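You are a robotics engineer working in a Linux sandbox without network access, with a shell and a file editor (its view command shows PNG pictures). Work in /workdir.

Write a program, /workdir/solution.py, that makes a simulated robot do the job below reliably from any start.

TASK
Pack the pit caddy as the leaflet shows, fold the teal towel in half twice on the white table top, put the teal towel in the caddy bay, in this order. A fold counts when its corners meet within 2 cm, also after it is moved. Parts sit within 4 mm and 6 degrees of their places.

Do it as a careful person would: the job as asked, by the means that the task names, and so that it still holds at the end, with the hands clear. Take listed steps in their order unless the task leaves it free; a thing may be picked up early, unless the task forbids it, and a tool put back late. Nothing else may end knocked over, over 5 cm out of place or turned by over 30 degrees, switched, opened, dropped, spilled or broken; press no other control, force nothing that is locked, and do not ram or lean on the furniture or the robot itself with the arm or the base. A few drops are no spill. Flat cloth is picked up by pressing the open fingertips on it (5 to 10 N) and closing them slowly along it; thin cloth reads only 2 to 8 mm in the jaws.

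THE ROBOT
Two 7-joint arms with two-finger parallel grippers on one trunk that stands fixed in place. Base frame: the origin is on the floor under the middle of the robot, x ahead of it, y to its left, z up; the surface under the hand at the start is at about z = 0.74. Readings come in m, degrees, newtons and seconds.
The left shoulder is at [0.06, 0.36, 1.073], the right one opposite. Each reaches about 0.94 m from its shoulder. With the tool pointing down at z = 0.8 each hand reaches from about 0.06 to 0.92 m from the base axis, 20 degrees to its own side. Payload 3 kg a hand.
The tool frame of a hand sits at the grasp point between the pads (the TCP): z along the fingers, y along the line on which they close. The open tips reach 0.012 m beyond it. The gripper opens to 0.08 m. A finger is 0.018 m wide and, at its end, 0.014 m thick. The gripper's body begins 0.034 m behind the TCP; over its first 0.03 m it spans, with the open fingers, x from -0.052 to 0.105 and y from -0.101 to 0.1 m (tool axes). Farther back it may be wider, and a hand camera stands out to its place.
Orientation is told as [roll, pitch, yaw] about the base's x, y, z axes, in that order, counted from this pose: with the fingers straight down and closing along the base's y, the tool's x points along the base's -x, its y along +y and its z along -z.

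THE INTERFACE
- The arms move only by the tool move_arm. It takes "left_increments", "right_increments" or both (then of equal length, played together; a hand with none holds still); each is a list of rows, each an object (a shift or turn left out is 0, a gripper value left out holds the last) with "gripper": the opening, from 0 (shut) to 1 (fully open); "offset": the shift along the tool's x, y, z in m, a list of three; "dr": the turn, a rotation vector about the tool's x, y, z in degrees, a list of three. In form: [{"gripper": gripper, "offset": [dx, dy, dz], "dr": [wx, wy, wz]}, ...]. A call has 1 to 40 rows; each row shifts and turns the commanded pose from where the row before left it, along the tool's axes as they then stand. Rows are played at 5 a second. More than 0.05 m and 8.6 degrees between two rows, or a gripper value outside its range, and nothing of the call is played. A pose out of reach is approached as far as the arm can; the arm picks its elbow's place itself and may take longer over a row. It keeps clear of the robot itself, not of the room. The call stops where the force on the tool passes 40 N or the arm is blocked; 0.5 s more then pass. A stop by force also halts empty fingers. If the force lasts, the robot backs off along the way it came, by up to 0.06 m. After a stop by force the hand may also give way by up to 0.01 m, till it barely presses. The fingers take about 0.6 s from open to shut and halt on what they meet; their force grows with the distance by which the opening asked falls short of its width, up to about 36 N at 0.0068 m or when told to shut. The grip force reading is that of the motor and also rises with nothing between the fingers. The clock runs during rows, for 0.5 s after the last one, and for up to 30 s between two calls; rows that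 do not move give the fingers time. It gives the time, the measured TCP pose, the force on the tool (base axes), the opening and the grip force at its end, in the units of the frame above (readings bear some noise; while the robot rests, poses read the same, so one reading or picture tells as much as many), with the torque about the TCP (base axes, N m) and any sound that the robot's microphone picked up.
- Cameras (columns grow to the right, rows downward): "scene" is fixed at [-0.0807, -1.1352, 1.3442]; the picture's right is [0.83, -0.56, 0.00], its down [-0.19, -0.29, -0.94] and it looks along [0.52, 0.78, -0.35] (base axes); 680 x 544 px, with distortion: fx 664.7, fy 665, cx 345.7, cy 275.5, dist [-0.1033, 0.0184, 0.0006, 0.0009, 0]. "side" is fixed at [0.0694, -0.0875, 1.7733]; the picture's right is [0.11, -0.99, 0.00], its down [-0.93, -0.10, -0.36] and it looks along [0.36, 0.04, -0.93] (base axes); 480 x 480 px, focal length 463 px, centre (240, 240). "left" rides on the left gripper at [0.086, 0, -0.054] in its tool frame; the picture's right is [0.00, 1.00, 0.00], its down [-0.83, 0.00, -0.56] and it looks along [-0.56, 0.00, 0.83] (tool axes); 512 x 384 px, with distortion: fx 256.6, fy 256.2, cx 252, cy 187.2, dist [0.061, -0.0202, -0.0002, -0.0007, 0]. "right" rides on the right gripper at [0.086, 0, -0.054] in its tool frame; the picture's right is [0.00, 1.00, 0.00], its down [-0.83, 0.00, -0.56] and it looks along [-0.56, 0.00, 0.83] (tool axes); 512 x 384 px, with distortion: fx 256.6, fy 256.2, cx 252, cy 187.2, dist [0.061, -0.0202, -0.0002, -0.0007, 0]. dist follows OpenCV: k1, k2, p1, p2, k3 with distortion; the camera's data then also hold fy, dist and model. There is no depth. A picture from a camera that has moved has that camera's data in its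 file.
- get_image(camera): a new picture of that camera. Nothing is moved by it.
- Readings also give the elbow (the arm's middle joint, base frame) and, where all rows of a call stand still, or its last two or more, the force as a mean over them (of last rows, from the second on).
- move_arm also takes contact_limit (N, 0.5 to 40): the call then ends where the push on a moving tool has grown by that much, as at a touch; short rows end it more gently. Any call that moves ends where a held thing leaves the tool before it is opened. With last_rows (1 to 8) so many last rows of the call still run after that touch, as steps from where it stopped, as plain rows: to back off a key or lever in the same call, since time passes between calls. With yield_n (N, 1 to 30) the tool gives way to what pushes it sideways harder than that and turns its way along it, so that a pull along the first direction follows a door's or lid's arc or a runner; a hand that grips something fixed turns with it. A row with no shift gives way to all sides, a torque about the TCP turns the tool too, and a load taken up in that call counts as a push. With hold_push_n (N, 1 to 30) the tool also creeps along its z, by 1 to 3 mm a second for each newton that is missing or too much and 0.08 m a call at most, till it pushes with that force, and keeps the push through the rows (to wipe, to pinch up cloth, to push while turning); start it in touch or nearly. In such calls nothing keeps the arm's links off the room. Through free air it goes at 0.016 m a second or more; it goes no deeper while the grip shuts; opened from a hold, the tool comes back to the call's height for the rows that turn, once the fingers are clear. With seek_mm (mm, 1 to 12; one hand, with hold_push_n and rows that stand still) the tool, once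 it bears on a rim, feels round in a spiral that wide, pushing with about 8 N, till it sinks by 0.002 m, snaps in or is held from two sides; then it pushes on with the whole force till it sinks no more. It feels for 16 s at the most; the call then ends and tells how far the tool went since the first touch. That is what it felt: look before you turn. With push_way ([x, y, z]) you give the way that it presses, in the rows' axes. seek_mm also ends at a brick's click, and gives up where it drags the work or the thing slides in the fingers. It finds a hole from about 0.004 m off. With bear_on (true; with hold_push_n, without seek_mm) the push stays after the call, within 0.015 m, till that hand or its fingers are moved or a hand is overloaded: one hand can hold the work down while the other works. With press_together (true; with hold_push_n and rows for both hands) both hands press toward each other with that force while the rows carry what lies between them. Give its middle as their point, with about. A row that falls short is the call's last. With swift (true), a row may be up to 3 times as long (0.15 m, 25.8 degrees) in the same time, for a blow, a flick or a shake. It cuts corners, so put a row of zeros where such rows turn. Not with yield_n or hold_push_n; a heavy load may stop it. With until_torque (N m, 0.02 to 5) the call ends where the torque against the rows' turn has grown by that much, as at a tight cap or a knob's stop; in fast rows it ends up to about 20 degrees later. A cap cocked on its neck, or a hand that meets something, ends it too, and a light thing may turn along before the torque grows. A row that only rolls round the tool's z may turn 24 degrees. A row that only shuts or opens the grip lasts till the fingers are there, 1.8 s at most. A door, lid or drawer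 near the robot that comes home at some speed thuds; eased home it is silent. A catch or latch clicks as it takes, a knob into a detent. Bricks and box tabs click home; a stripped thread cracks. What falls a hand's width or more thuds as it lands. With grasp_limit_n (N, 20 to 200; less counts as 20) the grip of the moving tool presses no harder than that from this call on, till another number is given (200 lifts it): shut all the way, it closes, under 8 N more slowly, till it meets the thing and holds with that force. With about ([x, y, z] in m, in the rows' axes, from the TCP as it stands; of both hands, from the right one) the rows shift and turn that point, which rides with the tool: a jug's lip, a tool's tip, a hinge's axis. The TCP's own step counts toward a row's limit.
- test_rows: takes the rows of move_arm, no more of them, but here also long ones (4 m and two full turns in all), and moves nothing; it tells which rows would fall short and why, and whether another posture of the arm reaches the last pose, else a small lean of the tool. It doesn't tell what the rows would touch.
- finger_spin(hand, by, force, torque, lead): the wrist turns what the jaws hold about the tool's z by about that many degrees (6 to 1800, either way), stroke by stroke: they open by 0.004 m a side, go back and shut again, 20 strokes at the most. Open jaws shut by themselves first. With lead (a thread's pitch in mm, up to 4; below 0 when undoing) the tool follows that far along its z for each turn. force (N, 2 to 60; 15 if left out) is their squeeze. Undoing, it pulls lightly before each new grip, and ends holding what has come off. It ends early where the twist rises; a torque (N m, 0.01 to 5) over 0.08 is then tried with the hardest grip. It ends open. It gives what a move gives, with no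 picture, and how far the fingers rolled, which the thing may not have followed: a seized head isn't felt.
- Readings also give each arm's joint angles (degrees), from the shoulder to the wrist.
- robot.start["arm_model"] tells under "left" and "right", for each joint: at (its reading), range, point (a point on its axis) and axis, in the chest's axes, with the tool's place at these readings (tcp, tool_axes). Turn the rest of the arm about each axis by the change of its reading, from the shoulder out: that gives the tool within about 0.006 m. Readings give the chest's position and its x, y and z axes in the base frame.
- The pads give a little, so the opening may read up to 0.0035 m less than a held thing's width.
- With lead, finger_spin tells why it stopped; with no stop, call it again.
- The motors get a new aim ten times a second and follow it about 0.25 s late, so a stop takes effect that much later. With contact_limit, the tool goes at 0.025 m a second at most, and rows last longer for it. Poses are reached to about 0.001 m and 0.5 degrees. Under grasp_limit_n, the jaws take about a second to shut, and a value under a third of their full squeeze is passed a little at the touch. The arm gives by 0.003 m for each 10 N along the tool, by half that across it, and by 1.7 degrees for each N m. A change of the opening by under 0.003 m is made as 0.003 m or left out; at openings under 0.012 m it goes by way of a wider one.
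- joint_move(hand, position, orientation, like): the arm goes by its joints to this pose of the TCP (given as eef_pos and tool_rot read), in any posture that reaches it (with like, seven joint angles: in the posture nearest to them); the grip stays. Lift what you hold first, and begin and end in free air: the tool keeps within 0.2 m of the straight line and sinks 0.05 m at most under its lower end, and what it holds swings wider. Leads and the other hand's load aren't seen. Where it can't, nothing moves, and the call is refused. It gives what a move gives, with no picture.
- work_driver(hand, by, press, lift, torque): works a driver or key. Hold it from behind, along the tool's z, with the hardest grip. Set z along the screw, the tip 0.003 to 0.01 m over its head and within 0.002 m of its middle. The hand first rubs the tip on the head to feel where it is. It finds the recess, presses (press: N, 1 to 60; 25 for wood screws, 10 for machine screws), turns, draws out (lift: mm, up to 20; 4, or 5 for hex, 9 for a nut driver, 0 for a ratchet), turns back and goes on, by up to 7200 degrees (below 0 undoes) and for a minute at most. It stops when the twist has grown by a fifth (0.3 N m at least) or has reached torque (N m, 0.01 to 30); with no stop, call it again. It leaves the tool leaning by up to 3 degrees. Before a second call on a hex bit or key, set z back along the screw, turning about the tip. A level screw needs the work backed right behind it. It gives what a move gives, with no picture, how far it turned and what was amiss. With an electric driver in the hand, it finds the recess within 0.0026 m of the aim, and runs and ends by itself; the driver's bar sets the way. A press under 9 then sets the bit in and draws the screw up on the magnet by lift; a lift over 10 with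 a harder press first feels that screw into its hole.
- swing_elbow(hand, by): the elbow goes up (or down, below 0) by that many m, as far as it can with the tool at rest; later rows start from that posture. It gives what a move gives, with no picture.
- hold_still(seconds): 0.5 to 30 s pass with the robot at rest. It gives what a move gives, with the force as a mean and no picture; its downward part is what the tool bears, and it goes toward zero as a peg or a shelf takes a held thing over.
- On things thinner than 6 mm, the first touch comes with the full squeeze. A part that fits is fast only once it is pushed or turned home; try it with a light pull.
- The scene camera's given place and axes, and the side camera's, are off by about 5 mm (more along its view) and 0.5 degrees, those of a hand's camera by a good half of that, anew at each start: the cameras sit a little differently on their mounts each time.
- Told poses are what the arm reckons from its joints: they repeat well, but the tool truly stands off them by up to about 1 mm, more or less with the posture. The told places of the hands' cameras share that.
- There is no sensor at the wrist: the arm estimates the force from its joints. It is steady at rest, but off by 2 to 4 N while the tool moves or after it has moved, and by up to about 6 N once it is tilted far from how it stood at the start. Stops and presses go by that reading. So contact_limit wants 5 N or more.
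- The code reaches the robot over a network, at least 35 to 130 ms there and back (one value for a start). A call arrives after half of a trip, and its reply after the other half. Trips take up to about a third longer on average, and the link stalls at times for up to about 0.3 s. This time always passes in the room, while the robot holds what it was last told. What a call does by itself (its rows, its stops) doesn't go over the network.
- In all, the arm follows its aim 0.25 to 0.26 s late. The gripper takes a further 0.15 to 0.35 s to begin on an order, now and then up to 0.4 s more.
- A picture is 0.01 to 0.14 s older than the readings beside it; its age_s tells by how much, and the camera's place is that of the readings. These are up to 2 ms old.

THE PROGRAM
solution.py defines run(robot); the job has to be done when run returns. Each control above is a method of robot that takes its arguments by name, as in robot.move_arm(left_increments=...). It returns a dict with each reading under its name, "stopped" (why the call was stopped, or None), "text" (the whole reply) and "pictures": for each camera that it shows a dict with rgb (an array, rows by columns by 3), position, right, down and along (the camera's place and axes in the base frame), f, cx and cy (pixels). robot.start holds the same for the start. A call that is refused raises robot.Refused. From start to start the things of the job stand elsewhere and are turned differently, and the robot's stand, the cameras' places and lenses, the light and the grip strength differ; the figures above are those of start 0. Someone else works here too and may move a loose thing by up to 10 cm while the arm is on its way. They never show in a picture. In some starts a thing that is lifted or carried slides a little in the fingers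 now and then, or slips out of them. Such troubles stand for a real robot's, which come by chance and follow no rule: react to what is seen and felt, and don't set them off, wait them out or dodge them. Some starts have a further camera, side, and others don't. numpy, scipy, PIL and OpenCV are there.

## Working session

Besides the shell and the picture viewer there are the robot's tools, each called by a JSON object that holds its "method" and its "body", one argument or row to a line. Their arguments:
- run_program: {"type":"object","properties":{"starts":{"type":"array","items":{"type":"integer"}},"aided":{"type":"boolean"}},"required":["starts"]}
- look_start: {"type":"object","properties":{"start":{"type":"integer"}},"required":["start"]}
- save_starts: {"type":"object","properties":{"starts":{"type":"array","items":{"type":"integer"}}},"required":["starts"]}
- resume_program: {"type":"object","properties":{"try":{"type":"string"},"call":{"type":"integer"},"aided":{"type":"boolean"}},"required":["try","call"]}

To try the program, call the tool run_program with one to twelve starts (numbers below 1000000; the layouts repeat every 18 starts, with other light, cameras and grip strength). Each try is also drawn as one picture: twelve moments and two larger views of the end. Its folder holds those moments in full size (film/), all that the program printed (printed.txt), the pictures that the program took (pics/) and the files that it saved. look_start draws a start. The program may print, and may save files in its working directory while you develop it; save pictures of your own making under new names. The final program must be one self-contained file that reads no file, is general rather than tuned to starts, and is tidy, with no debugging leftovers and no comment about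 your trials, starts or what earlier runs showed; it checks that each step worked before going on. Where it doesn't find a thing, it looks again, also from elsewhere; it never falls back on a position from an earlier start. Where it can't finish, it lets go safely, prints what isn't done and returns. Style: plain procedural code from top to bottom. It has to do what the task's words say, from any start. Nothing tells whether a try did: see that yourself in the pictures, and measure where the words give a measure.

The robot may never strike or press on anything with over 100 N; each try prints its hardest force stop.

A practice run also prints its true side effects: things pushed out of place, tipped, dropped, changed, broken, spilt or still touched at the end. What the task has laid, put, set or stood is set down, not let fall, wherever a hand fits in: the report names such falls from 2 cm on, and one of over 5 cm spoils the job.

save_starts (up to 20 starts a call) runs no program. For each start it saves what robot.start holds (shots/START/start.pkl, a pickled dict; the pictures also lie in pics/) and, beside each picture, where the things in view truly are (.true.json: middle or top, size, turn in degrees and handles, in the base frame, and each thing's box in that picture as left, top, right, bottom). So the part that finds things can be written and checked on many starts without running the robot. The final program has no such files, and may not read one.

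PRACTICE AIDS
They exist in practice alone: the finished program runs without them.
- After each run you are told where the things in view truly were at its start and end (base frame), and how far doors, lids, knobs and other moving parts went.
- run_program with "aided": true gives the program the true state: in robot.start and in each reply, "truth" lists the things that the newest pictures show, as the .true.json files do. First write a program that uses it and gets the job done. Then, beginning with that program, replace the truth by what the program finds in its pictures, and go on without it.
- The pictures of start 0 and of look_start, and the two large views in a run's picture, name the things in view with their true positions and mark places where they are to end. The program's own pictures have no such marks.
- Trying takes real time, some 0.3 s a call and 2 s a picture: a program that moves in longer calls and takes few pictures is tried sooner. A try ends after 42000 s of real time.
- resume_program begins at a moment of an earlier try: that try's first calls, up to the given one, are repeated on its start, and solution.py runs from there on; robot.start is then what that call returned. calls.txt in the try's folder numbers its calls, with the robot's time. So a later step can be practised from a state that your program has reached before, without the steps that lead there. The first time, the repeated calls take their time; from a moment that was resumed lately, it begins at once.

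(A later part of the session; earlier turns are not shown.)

```bash
cd /workdir && cat src/a_base.py src/c_move.py && sed -n '/^def refit/,/^def /p' src/e_find.py && cat w/ed.py
```

```text
"""Pack the pit caddy, fold the teal towel twice and lay it in the caddy's bay.

Lengths are in metres and angles in degrees, in the robot's base frame. A pose is
[x, y, z, roll, pitch, yaw]. Heights of things are counted from the table top.
"""
from collections import Counter
from contextlib import suppress
from itertools import permutations, product

import cv2
import numpy as np
from scipy import ndimage
from scipy.spatial import cKDTree
from scipy.spatial.transform import Rotation

HANDS = ("left", "right")
UP = np.array([0.0, 0.0, 1.0])
TOOL_DOWN = np.diag([-1.0, 1.0, -1.0])

state = {}


class Unfinished(Exception):
    """Tells which step of the job could not be done."""


# ---------------------------------------------------------------- geometry

def unit(v):
    v = np.asarray(v, float)
    return v / np.maximum(np.linalg.norm(v, axis=-1, keepdims=True), 1e-9)


def wrap(angle, period=360.0):
    return (angle + period / 2) % period - period / 2


def heading(v):
    v = np.asarray(v, float)
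    return np.degrees(np.arctan2(v[..., 1], v[..., 0]))


def direction(angle):
    return np.stack([np.cos(np.radians(angle)), np.sin(np.radians(angle))], -1)


def length(v):
    return np.linalg.norm(v, axis=-1)


def dot(a, b):
    return np.sum(a * b, axis=-1)


def turn(yaw, pitch=0.0, roll=0.0):
    return Rotation.from_euler("xyz", [roll, pitch, yaw], degrees=True).as_matrix()


def tool_axes(pose):
    angles = np.asarray(pose, float)[..., 3:]
    turns = Rotation.from_euler("xyz", angles.reshape(-1, 3), degrees=True).as_matrix()
    return turns.reshape(angles.shape[:-1] + (3, 3)) @ TOOL_DOWN


def pose_from(position, axes):
    return np.r_[position, Rotation.from_matrix(axes @ TOOL_DOWN).as_euler("xyz", degrees=True)]


def segment(a, b, count):
    return np.linspace(np.asarray(a, float), np.asarray(b, float), count)


def arc(radius, height, first=0.0, last=360.0, count=40):
    angles = np.radians(np.linspace(first, last, count, endpoint=last - first < 360))
    return np.c_[radius * np.cos(angles), radius * np.sin(angles), np.full(count, height)]


def lattice(*ranges):
    """All combinations of the given values, one to a row."""
    return np.stack(np.meshgrid(*ranges, indexing="ij"), -1).reshape(-1, len(ranges))


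# ---------------------------------------------------------------- moving

def note(reply, exact=()):
    """Keeps the readings, and from them the estimate of each hand's commanded pose."""
    state["reply"] = reply
    for hand in HANDS:
        pose = np.array(list(reply[hand + "_eef_pos"]) + list(reply[hand + "_tool_rot"]), float)
        aim = state["aim"].get(hand, pose)
        pose[3:] = aim[3:] + wrap(pose[3:] - aim[3:])
        error = pose - aim
        near = np.linalg.norm(error[:3]) < 0.002 and np.abs(error[3:]).max() < 0.8
        state["aim"][hand] = aim + error * (0.25 if near and hand not in exact else 1.0)
        state["pose"][hand] = pose
        state["width"][hand] = reply[hand + "_gripper_width"]


def rows_through(poses):
    """The rows that lead from the first pose through the others."""
    rows = []
    for a, b in zip(poses, poses[1:]):
        axes = tool_axes(a)
        twist = Rotation.from_matrix(axes.T @ tool_axes(b)).as_rotvec(degrees=True)
        rows.append({"offset": (axes.T @ (b[:3] - a[:3])).tolist(), "dr": twist.tolist()})
    return rows


def fine_paths(ways, step, swing):
    """Each hand's waypoints cut into equally many steps, from its commanded pose on."""
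    paths = {hand: [state["aim"][hand]] for hand in ways}
    for goals in zip(*ways.values()):
        gaps = [np.asarray(goal, float) - paths[hand][-1] for hand, goal in zip(ways, goals)]
        count = max(max(np.linalg.norm(gap[:3]) / step, np.hypot(abs(gap[3]) + abs(gap[5]), gap[4]) / swing)
                    for gap in gaps)
        for hand, goal in zip(ways, goals):
            paths[hand] += list(segment(paths[hand][-1], goal, max(int(np.ceil(count)), 1) + 1)[1:])
    return paths


def wall_gap(elbow):
    """How far an elbow may still swing before the arm touches the wall on the left."""
    return state["walls"][1] - 0.055 - np.asarray(elbow)[..., 1]


def mind_elbow(robot, hand):
    """Raises an elbow that has swung outward, away from the wall beside the robot."""
    elbow = state["reply"][hand + "_elbow"]
    astray = SIDE[hand] * (elbow - arm_points(hand, state["pose"][hand])[0])[1]
    if astray > (0.015 if wall_gap(elbow) < 0.08 else 0.07):
        note(robot.swing_elbow(hand=hand, by=0.2))


def roomy(hand, pose):
    """The pose, moved ahead till the elbow no longer has to swing back behind the shoulder."""
    pose = np.array(pose, float)
    while arm_points(hand, pose)[0, 0] < SHOULDERS[hand][0] - 0.005:
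        pose[0] += 0.01
    return pose


def move(robot, ways, step=0.04, opening=None, **options):
    """Moves hands through their waypoints together; returns why it stopped, or None."""
    paths = fine_paths(ways, step, 7.5)
    near_wall = "left" in ways and wall_gap(arm_points("left", np.array(paths["left"]))[:, 0]).min() < 0.13
    batch = 40 if step < 0.02 else 4 if near_wall else 10
    for first in range(0, len(next(iter(paths.values()))) - 1, batch):
        rows = {}
        for hand, path in paths.items():
            stretch = path[first:first + batch + 1]
            rows[hand + "_increments"] = rows_through(stretch)
            if opening is not None:
                rows[hand + "_increments"][0]["gripper"] = float(np.clip(opening / 0.08, 0, 1))
            state["aim"][hand] = stretch[-1]
        reply = robot.move_arm(**rows, **options)
        note(reply, exact=ways if reply["stopped"] else ())
        for hand in ways if step > 0.01 and not options else ():
            mind_elbow(robot, hand)
        if reply["stopped"] or "out of reach" in reply["text"]:
            return reply["stopped"] or "out of reach"
    return None


def go(robot, hand, *poses, **options):
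    return move(robot, {hand: poses}, **options)


def trust_readings(*hands):
    """Counts the next move from the measured pose, which takes out the arm's steady error."""
    for hand in hands:
        state["aim"][hand] = state["pose"][hand].copy()


def set_jaws(robot, hand, opening, **options):
    note(robot.move_arm(**{hand + "_increments": [{"gripper": float(np.clip(opening / 0.08, 0, 1))}]}, **options))
    return state["width"][hand]


def in_reach(robot, ways):
    """Whether the arms can follow these waypoints from where they are."""
    paths = fine_paths(ways, 1.0, 45.0)
    try:
        reply = robot.test_rows(**{hand + "_increments": rows_through(path) for hand, path in paths.items()})
    except robot.Refused:
        return False
    return "fall short" not in reply["text"]


def at_height(pose, height):
    return np.r_[pose[:2], state["table"] + height, pose[3:]]


def raised(pose, by):
    return np.asarray(pose, float) + [0, 0, by, 0, 0, 0]


SHOULDERS = {"left": np.array([0.06, 0.36, 1.073]), "right": np.array([0.06, -0.36, 1.073])}
SIDE = {"left": 1.0, "right": -1.0}


def wrist_yaw(hand, place, yaw):
    """The yaw as the wrist can reach it at this place, and how many degrees it has to spare."""
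    middle = heading(np.asarray(place)[..., :2] - SHOULDERS[hand][:2]) - 45.0 * SIDE[hand]
    off = wrap(yaw - middle)
    return middle + off, 164.0 - np.abs(off)


def strain(hand, poses):
    """How awkward poses are for the arm, from 0 (easy) to 1 and more (not to be used)."""
    fingers = tool_axes(poses)[..., 2]
    wrist = poses[..., :3] - 0.207 * fingers - SHOULDERS[hand]
    stretch = length(wrist)
    bend = 10 + 100 * stretch - np.degrees(np.arcsin(dot(fingers[..., :2], unit(wrist[..., :2]))))
    return np.max([0 * stretch, (stretch - 0.68) / 0.11, (0.42 - stretch) / 0.12, (40 - bend) / 20,
                   (60 - wrist_yaw(hand, poses, poses[..., 5])[1]) / 45], axis=0)


ARM_RADII = np.array([0.08, 0.08, 0.08, 0.08, 0.075, 0.06, 0.05, 0.035, 0.035, 0.025])


def arm_points(hand, poses):
    """Points along an arm whose elbow is up, from the elbow to the hand's camera."""
    across, along, fingers = np.moveaxis(tool_axes(poses), -1, 0)
    flange = poses[..., :3] - 0.207 * fingers - SHOULDERS[hand]
    wrist = flange - 0.088 * unit(flange - dot(flange, fingers)[..., None] * fingers)
    reach, line = length(wrist)[..., None], unit(wrist)
    out = (0.327 ** 2 - 0.393 ** 2 + reach ** 2) / (2 * reach)
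    elbow = out * line + np.sqrt(np.maximum(0.327 ** 2 - out ** 2, 0)) * unit(UP - line[..., 2:] * line)
    palm = flange + 0.13 * fingers
    points = [*np.linspace(elbow, wrist, 5), flange, flange + 0.07 * fingers,
              palm + 0.07 * along, palm - 0.07 * along, palm + 0.09 * across]
    return np.stack(points, -2) + SHOULDERS[hand]


def effort(ways, apart=0.09):
    """The worst strain along the hands' ways; it counts too if the arms aren't this far apart."""
    worst = [strain(hand, poses) for hand, poses in ways.items()]
    if len(ways) == 2:
        left, right = (arm_points(hand, ways[hand]) for hand in HANDS)
        gaps = length(left[..., None, :] - right[..., None, :, :]) - ARM_RADII - ARM_RADII[:, None]
        worst.append((apart - gaps.min(axis=(-2, -1))) / 0.08)
    return np.max(worst, axis=(0, -1))


def hand_blocks(opening):
    """The hand as boxes in its tool frame: low corners and high corners."""
    half = opening / 2
    blocks = [([-0.020, -0.102, -0.055], [0.020, 0.102, -0.034]),
              ([-0.030, -0.103, -0.125], [0.030, 0.103, -0.055]),
              ([-0.052, -0.030, -0.090], [-0.030, 0.030, -0.050]),
              ([0.072, -0.016, -0.082], [0.108, 0.016, -0.043]),
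              ([0.030, -0.007, -0.105], [0.060, 0.007, -0.079]),
              ([0.060, -0.007, -0.090], [0.080, 0.007, -0.069]),
              ([-0.060, -0.090, -0.170], [0.060, 0.090, -0.125]),
              ([-0.075, -0.075, -0.290], [0.075, 0.075, -0.170])]
    for thick, top, bottom in ((0.015, -0.008, 0.012), (0.019, -0.014, -0.008), (0.023, -0.02, -0.014),
                               (0.027, -0.034, -0.02)):
        blocks.append(([-0.010, half, top], [0.010, half + thick, bottom]))
        blocks.append(([-0.010, -half - thick, top], [0.010, -half, bottom]))
    return np.array(blocks, np.float32).transpose(1, 0, 2)


def clearance(pose, opening, cloud):
    """The least distance from the hand at this pose to the cloud's points; 0 at the table or a wall."""
    axes = tool_axes(pose)
    low, high = hand_blocks(opening)
    middles, sizes = pose[:3] + (low + high) / 2 @ axes.T, (high - low) / 2 @ np.abs(axes.T)
    if (middles - sizes)[:, 2].min() < state["table"] + 0.001 or ((middles + sizes)[:, :2] > state["walls"]).any():
        return 0.0
    local = ((cloud - pose[:3]) @ axes).astype(np.float32)
    local = local[(np.abs(local[:, :2]).max(axis=1) < 0.14) & (local[:, 2] < 0.045)]
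    if not len(local):
        return 0.03
    outside = np.maximum(np.maximum(low - local[:, None], local[:, None] - high), 0)
    return min(0.03, float(np.sqrt((outside ** 2).sum(axis=2).min())))
def refit(views, part, leeway=(0.004, 0.004, 0, 0, 0, 5), frame=np.eye(3), reaches=(6, 4, 3, 2)):
    """The part fitted to the views' edges, and the share of them that it meets.

    Leeway is given as three shifts along and three turns about the axes of the frame.
    """
    pivot = part["foot"] + part["axes"] @ UP * HEIGHTS[part["kind"]] * 0.7

    def posed(change):
        twist = Rotation.from_rotvec(frame @ change[3:], degrees=True).as_matrix()
        return pivot + frame @ change[:3] + twist @ (part["foot"] - pivot), twist @ part["axes"]

    def outline(change, view):
        return part_edges(part["kind"], part["colour"], *posed(change), view)

    change, share = fit_outline(views, outline, np.zeros(6), leeway, reaches)
    foot, axes = posed(change)
    return {**part, "foot": foot, "axes": axes}, share


def part_likeness(views, part, above=-1.0, **options):
def refit_caddy(views, frame, reaches=(6, 4, 3, 2)):
    views = [covered(view, packed_clouds(frame)) for view in views]
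    return fit_outline(views, caddy_edges, frame, [0.004, 0.004, 2.0], reaches)


def find_caddy(views):
def sub(path, old, new):
    path='/workdir/'+path
    s=open(path).read(); assert s.count(old)==1,(path,old[:60],s.count(old)); open(path,'w').write(s.replace(old,new))
def setfn(path, name, new):
    """replace top-level function `name` by text new"""
    import re
    path='/workdir/'+path
    s=open(path).read(); m=re.search(r'^def %s\(.*?(?=\n\n\n|\Z)'%name,s,re.S|re.M); assert m,name
    open(path,'w').write(s[:m.start()]+new.strip('\n')+s[m.end():]+('' if s[m.end():] else '\n'))
```

```bash
cd /workdir && cat src/f_survey.py src/d_world.py
```

```text
# ---------------------------------------------------------------- looking round

OTHER = {"left": "right", "right": "left"}
SAFE_HEIGHT = 0.30
ROOM = np.array([0.46, 0.30])  # The hands stay this near to the caddy ahead and to the left, where walls stand.


def rest_pose(hand):
    """Where a hand waits, out of the other one's way."""
    y = max(0.42, state["caddy"][1] + 0.05) if hand == "left" else -0.52
    return np.array([0.46, y, state["table"] + 0.34, 0, 20, 0])


def hop(robot, goals, **options):
    """Moves hands to their poses, straight up first where they are low."""
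    ways = {}
    for hand, goal in goals.items():
        here = state["aim"][hand]
        ways[hand] = [np.r_[here[:2], max(here[2], min(goal[2], state["table"] + SAFE_HEIGHT)), here[3:]], goal]
    return move(robot, ways, **options)


def park(robot):
    """Takes both hands to where they wait, one at a time if the arms are in each other's way."""
    if hop(robot, {hand: rest_pose(hand) for hand in HANDS}, opening=0.08):
        for hand in HANDS * 2:
            go(robot, hand, state["aim"][hand] + [0, 0.08 * SIDE[hand], 0, 0, 0, 0], rest_pose(hand), step=0.02)


def unwind(robot):
    """Turns back a shoulder or a wrist that has wound itself up toward its stop."""
    for hand in HANDS:
        joints, pose = state["reply"][hand + "_joint angles"], rest_pose(hand).tolist()
        if abs(joints[2]) > 90 or abs(joints[4]) > 110:
            park(robot)
            with suppress(robot.Refused):
                note(robot.joint_move(hand=hand, position=pose[:3], orientation=pose[3:], like=[0, 0, 0, 130, 0, 80, 0]),
                     exact=[hand])


def first_looks(robot):
    """Calibrates the hands' cameras and finds the caddy and the leaflet."""
    views = []
    for left_y, right_y in ((0.33, -0.20), (0.55, -0.05), (0.10, -0.45)):
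        hop(robot, {hand: [0.52, y, state["table"] + 0.38, 0, 25, 0] for hand, y in zip(HANDS, (left_y, right_y))},
            opening=0.08)
        for hand in HANDS:
            if hand not in state["mount"]:
                view = make_view(robot.get_image(camera=hand)["pictures"][hand])
                mount, share = find_mount(view, state["pose"][hand])
                if share > 0.6:
                    state["mount"][hand] = mount
            views.append(look(robot, hand))
        state["caddy"] = find_caddy(views[-2:])
        if state["caddy"] is not None and len(state["mount"]) == 2:
            break
    if state["caddy"] is None:
        raise Unfinished("the caddy was not found")
    x, y = state["caddy"][:2]
    state["walls"] = np.array([x, y]) + ROOM
    views = []
    for aside in (-0.05, 0.08, -0.2):
        hop(robot, {"left": [x + 0.08, y + aside, state["table"] + 0.33, 0, -25, 0], "right": rest_pose("right")})
        views.append(look(robot, "left"))
        state["leaflet"] = find_leaflet(views)
        if state["leaflet"] is not None:
            return
    raise Unfinished("the leaflet was not found")


def follow_caddy(view, search=True):
    """Measures the caddy anew in this view; False if it can't be made out."""
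    frame, share = refit_caddy([view], state["caddy"])
    if share < 0.55:
        frame = find_caddy([view]) if search else None
    if frame is not None:
        state["caddy"] = frame
    return frame is not None


def viewpoints():
    """Hands and poses from which to look over the table, the most telling first."""
    x, y = state["caddy"][:2]
    spots = [("left", 0.04, -0.22, 0, 30, 0), ("right", 0.06, -0.56, 15, 20, 0), ("left", 0.19, -0.12, 0, 22, 0),
             ("left", 0.10, -0.34, 0, 22, -25), ("left", 0.10, 0.08, 0, 25, 0), ("right", 0.16, -0.42, 0, 20, 25)]
    return [(hand, np.array([x + ahead, y + aside, state["table"] + 0.33, *angles]))
            for hand, ahead, aside, *angles in spots]


def look_from(robot, hand, pose):
    hop(robot, {hand: pose, OTHER[hand]: rest_pose(OTHER[hand])}, opening=0.08)
    return look(robot, hand)


def table_cells(gap):
    """Points on the table round the caddy and on the floor of its bay."""
    x, y = state["caddy"][:2]
    cells = block([x - 0.24, y - 0.64, state["table"]], [x + 0.48, y + 0.34, state["table"]], gap)
    spots = caddy_spots(cells)
    in_bay = (np.abs(spots - BAY) < BAY_HALF - 0.01).all(axis=1)
    cells[in_bay, 2] += CADDY_FLOOR
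    ahead, aside = ((cells[:, :2] - state["leaflet"][:2]) @ turn(state["leaflet"][2])[:2, :2]).T
    on_leaflet = (ahead > -0.005) & (np.abs(aside) < LEAFLET_HALF)
    return cells[(in_bay | (np.abs(spots) > CADDY_HALF + 0.01).any(axis=1)) & ~on_leaflet]


def survey(robot):
    """Finds the caddy, the parts that are still loose and the heaps of cloth."""
    wanted = Counter((seat["kind"], seat["colour"]) for seat in state["seats"] if not seat["filled"])
    views, found = [], {key: [] for key in wanted}

    def in_doubt(key):
        return sum(part["score"] > 0.55 for part in found[key]) < wanted[key]

    for hand, pose in viewpoints():
        view = look_from(robot, hand, pose)
        if not views:
            follow_caddy(view)
        views.append(covered(view, packed_clouds()))
        cells = table_cells(0.004)
        for key, some in product(wanted, (views, views[-1:])[:len(views)]):
            if in_doubt(key):
                found[key] = max(found[key], find_parts(some, *key, wanted[key], cells),
                                 key=lambda parts: sum(part["score"] for part in parts))
        if not any(map(in_doubt, wanted)):
            break
    state["parts"] = [part for parts in found.values() for part in parts]
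    state["heaps"]["towel"] = heap_cloud(views, "teal", table_cells(0.012), 0.075)
    state["views"] = views


# ---------------------------------------------------------------- the things and their shapes

BOTTLE_COLOURS = ("purple", "green", "yellow", "red")
CADDY_HALF = np.array([0.1478, 0.1277])
CADDY_CORNER, RIM_HEIGHT, FOOT_HEIGHT, FOOT_INSET = 0.012, 0.0355, 0.0015, 0.002
CADDY_WALL, CADDY_FLOOR, CADDY_DIVIDER = 0.037, 0.004, 0.042
POST, POST_TOP = np.array([0.094, 0.088]), 0.118
SOCKETS, SOCKET_TOP = (np.array([0.094, -0.016]), np.array([0.094, -0.058])), 0.036
RINGS = {"yellow": np.array([0.120, 0.028]), "red": np.array([0.068, 0.028]),
         "purple": np.array([0.120, -0.102]), "green": np.array([0.068, -0.102])}
RING_TOP, RING_RADII = 0.028, (0.0144, 0.0180)
BAY, BAY_HALF = np.array([-0.052, 0.0]), np.array([0.092, 0.124])
WHEEL_RADIUS, WHEEL_HEIGHT = 0.029, 0.025
DISH_RADIUS = 0.022
PACK_SIZE, PACK_ROUNDING = np.array([0.025, 0.047, 0.096]), 0.0004
LABEL = np.array([[-0.0202, 0.036], [0.0202, 0.036], [0.0202, 0.0865], [-0.0202, 0.0865]])
BAND, CAP = (0.030, 0.050), (0.058, 0.074)
HEIGHTS = {"wheel": WHEEL_HEIGHT, "pack": 0.096, "bottle": 0.088}
LEAFLET_HALF, LEAFLET_SLOPE = 0.21, np.array([0.150, 0.263])


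def placed(frame, points):
    """Points of a thing that stands on the table at frame (x, y, yaw), in the base frame."""
    return np.asarray(points, float) @ turn(frame[2]).T + [frame[0], frame[1], state["table"]]


def in_caddy(spot, height=0.0):
    return placed(state["caddy"], [spot[0], spot[1], height])


def caddy_spots(points):
    """Where these points lie over the caddy's floor."""
    return (np.asarray(points)[..., :2] - state["caddy"][:2]) @ turn(state["caddy"][2])[:2, :2]


def span(low, high, gap):
    return np.linspace(low, high, int(np.ceil((high - low) / gap)) + 1)


def drum(radius, bottom, top):
    return np.vstack([arc(radius, z, count=max(4, int(radius / 0.0009))) for z in span(bottom, top, 0.007)])


def block(low, high, gap=0.007):
    return lattice(*[span(a, b, gap) for a, b in zip(low, high)])


def part_cloud(part):
    if part["kind"] == "wheel":
        points = np.vstack([drum(WHEEL_RADIUS, 0, WHEEL_HEIGHT), arc(0.015, WHEEL_HEIGHT, count=10)])
    elif part["kind"] == "pack":
        points = block(PACK_SIZE * [-0.5, -0.5, 0], PACK_SIZE * [0.5, 0.5, 1], 0.0085)
    else:
        points = np.vstack([drum(0.014, 0, 0.054), drum(0.009, 0.058, 0.074), drum(0.003, 0.081, 0.088)])
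    return part["foot"] + points @ part["axes"].T


def caddy_cloud():
    u, v = CADDY_HALF
    pieces = [block([x - 0.002, -v, 0.016], [x + 0.002, v, CADDY_WALL]) for x in (0.002 - u, CADDY_DIVIDER, u - 0.002)]
    pieces += [block([-u, y - 0.002, 0.016], [u, y + 0.002, CADDY_WALL]) for y in (0.002 - v, v - 0.002)]
    pieces += [drum(0.018, 0.02, RING_TOP) + np.r_[spot, 0] for spot in RINGS.values()]
    pieces += [block([-0.027, -0.016, SOCKET_TOP], [0.027, 0.016, SOCKET_TOP]) + np.r_[spot, 0] for spot in SOCKETS]
    pieces.append(drum(0.002, 0.01, POST_TOP) + np.r_[POST, 0])
    return placed(state["caddy"], np.vstack(pieces))


def leaflet_cloud():
    sheet = lattice(span(0, 1, 0.03), span(-LEAFLET_HALF, LEAFLET_HALF, 0.012))
    face = np.c_[sheet[:, 0] * LEAFLET_SLOPE[0], sheet[:, 1], sheet[:, 0] * LEAFLET_SLOPE[1]]
    stand = block([0.02, -LEAFLET_HALF, 0], [0.19, LEAFLET_HALF, 0.26], 0.02)
    stand = stand[stand[:, 2] * LEAFLET_SLOPE[0] < stand[:, 0] * LEAFLET_SLOPE[1]]
    return placed(state["leaflet"], np.vstack([face, stand]))


def make_seats():
    """The places in the caddy, in the leaflet's order."""
    seats = [("wheel", "dark", POST, CADDY_FLOOR + level * WHEEL_HEIGHT, POST_TOP) for level in range(4)]
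    seats += [("pack", "blue", spot, CADDY_FLOOR, SOCKET_TOP) for spot in SOCKETS]
    seats += [("bottle", colour, RINGS[colour], CADDY_FLOOR, RING_TOP) for colour in BOTTLE_COLOURS]
    return [dict(zip(("kind", "colour", "spot", "rest", "rim"), seat), filled=False) for seat in seats]


def seated(seat, frame=None):
    """The part as it sits in this seat, with the caddy at frame or where it was last seen."""
    frame = state["caddy"] if frame is None else frame
    return {"kind": seat["kind"], "colour": seat["colour"], "foot": placed(frame, [*seat["spot"], seat["rest"]]),
            "axes": turn(frame[2] + 90)}


def packed_clouds(frame=None):
    return [part_cloud(seated(seat, frame)) for seat in state["seats"] if seat["filled"]]


def obstacles(without=()):
    """Points on everything that stands on the table, except the given parts."""
    loose = [part_cloud(part) for part in state["parts"] if not any(part is other for other in without)]
    return np.vstack([caddy_cloud(), leaflet_cloud(), *state["heaps"].values(), *packed_clouds(), *loose])
```

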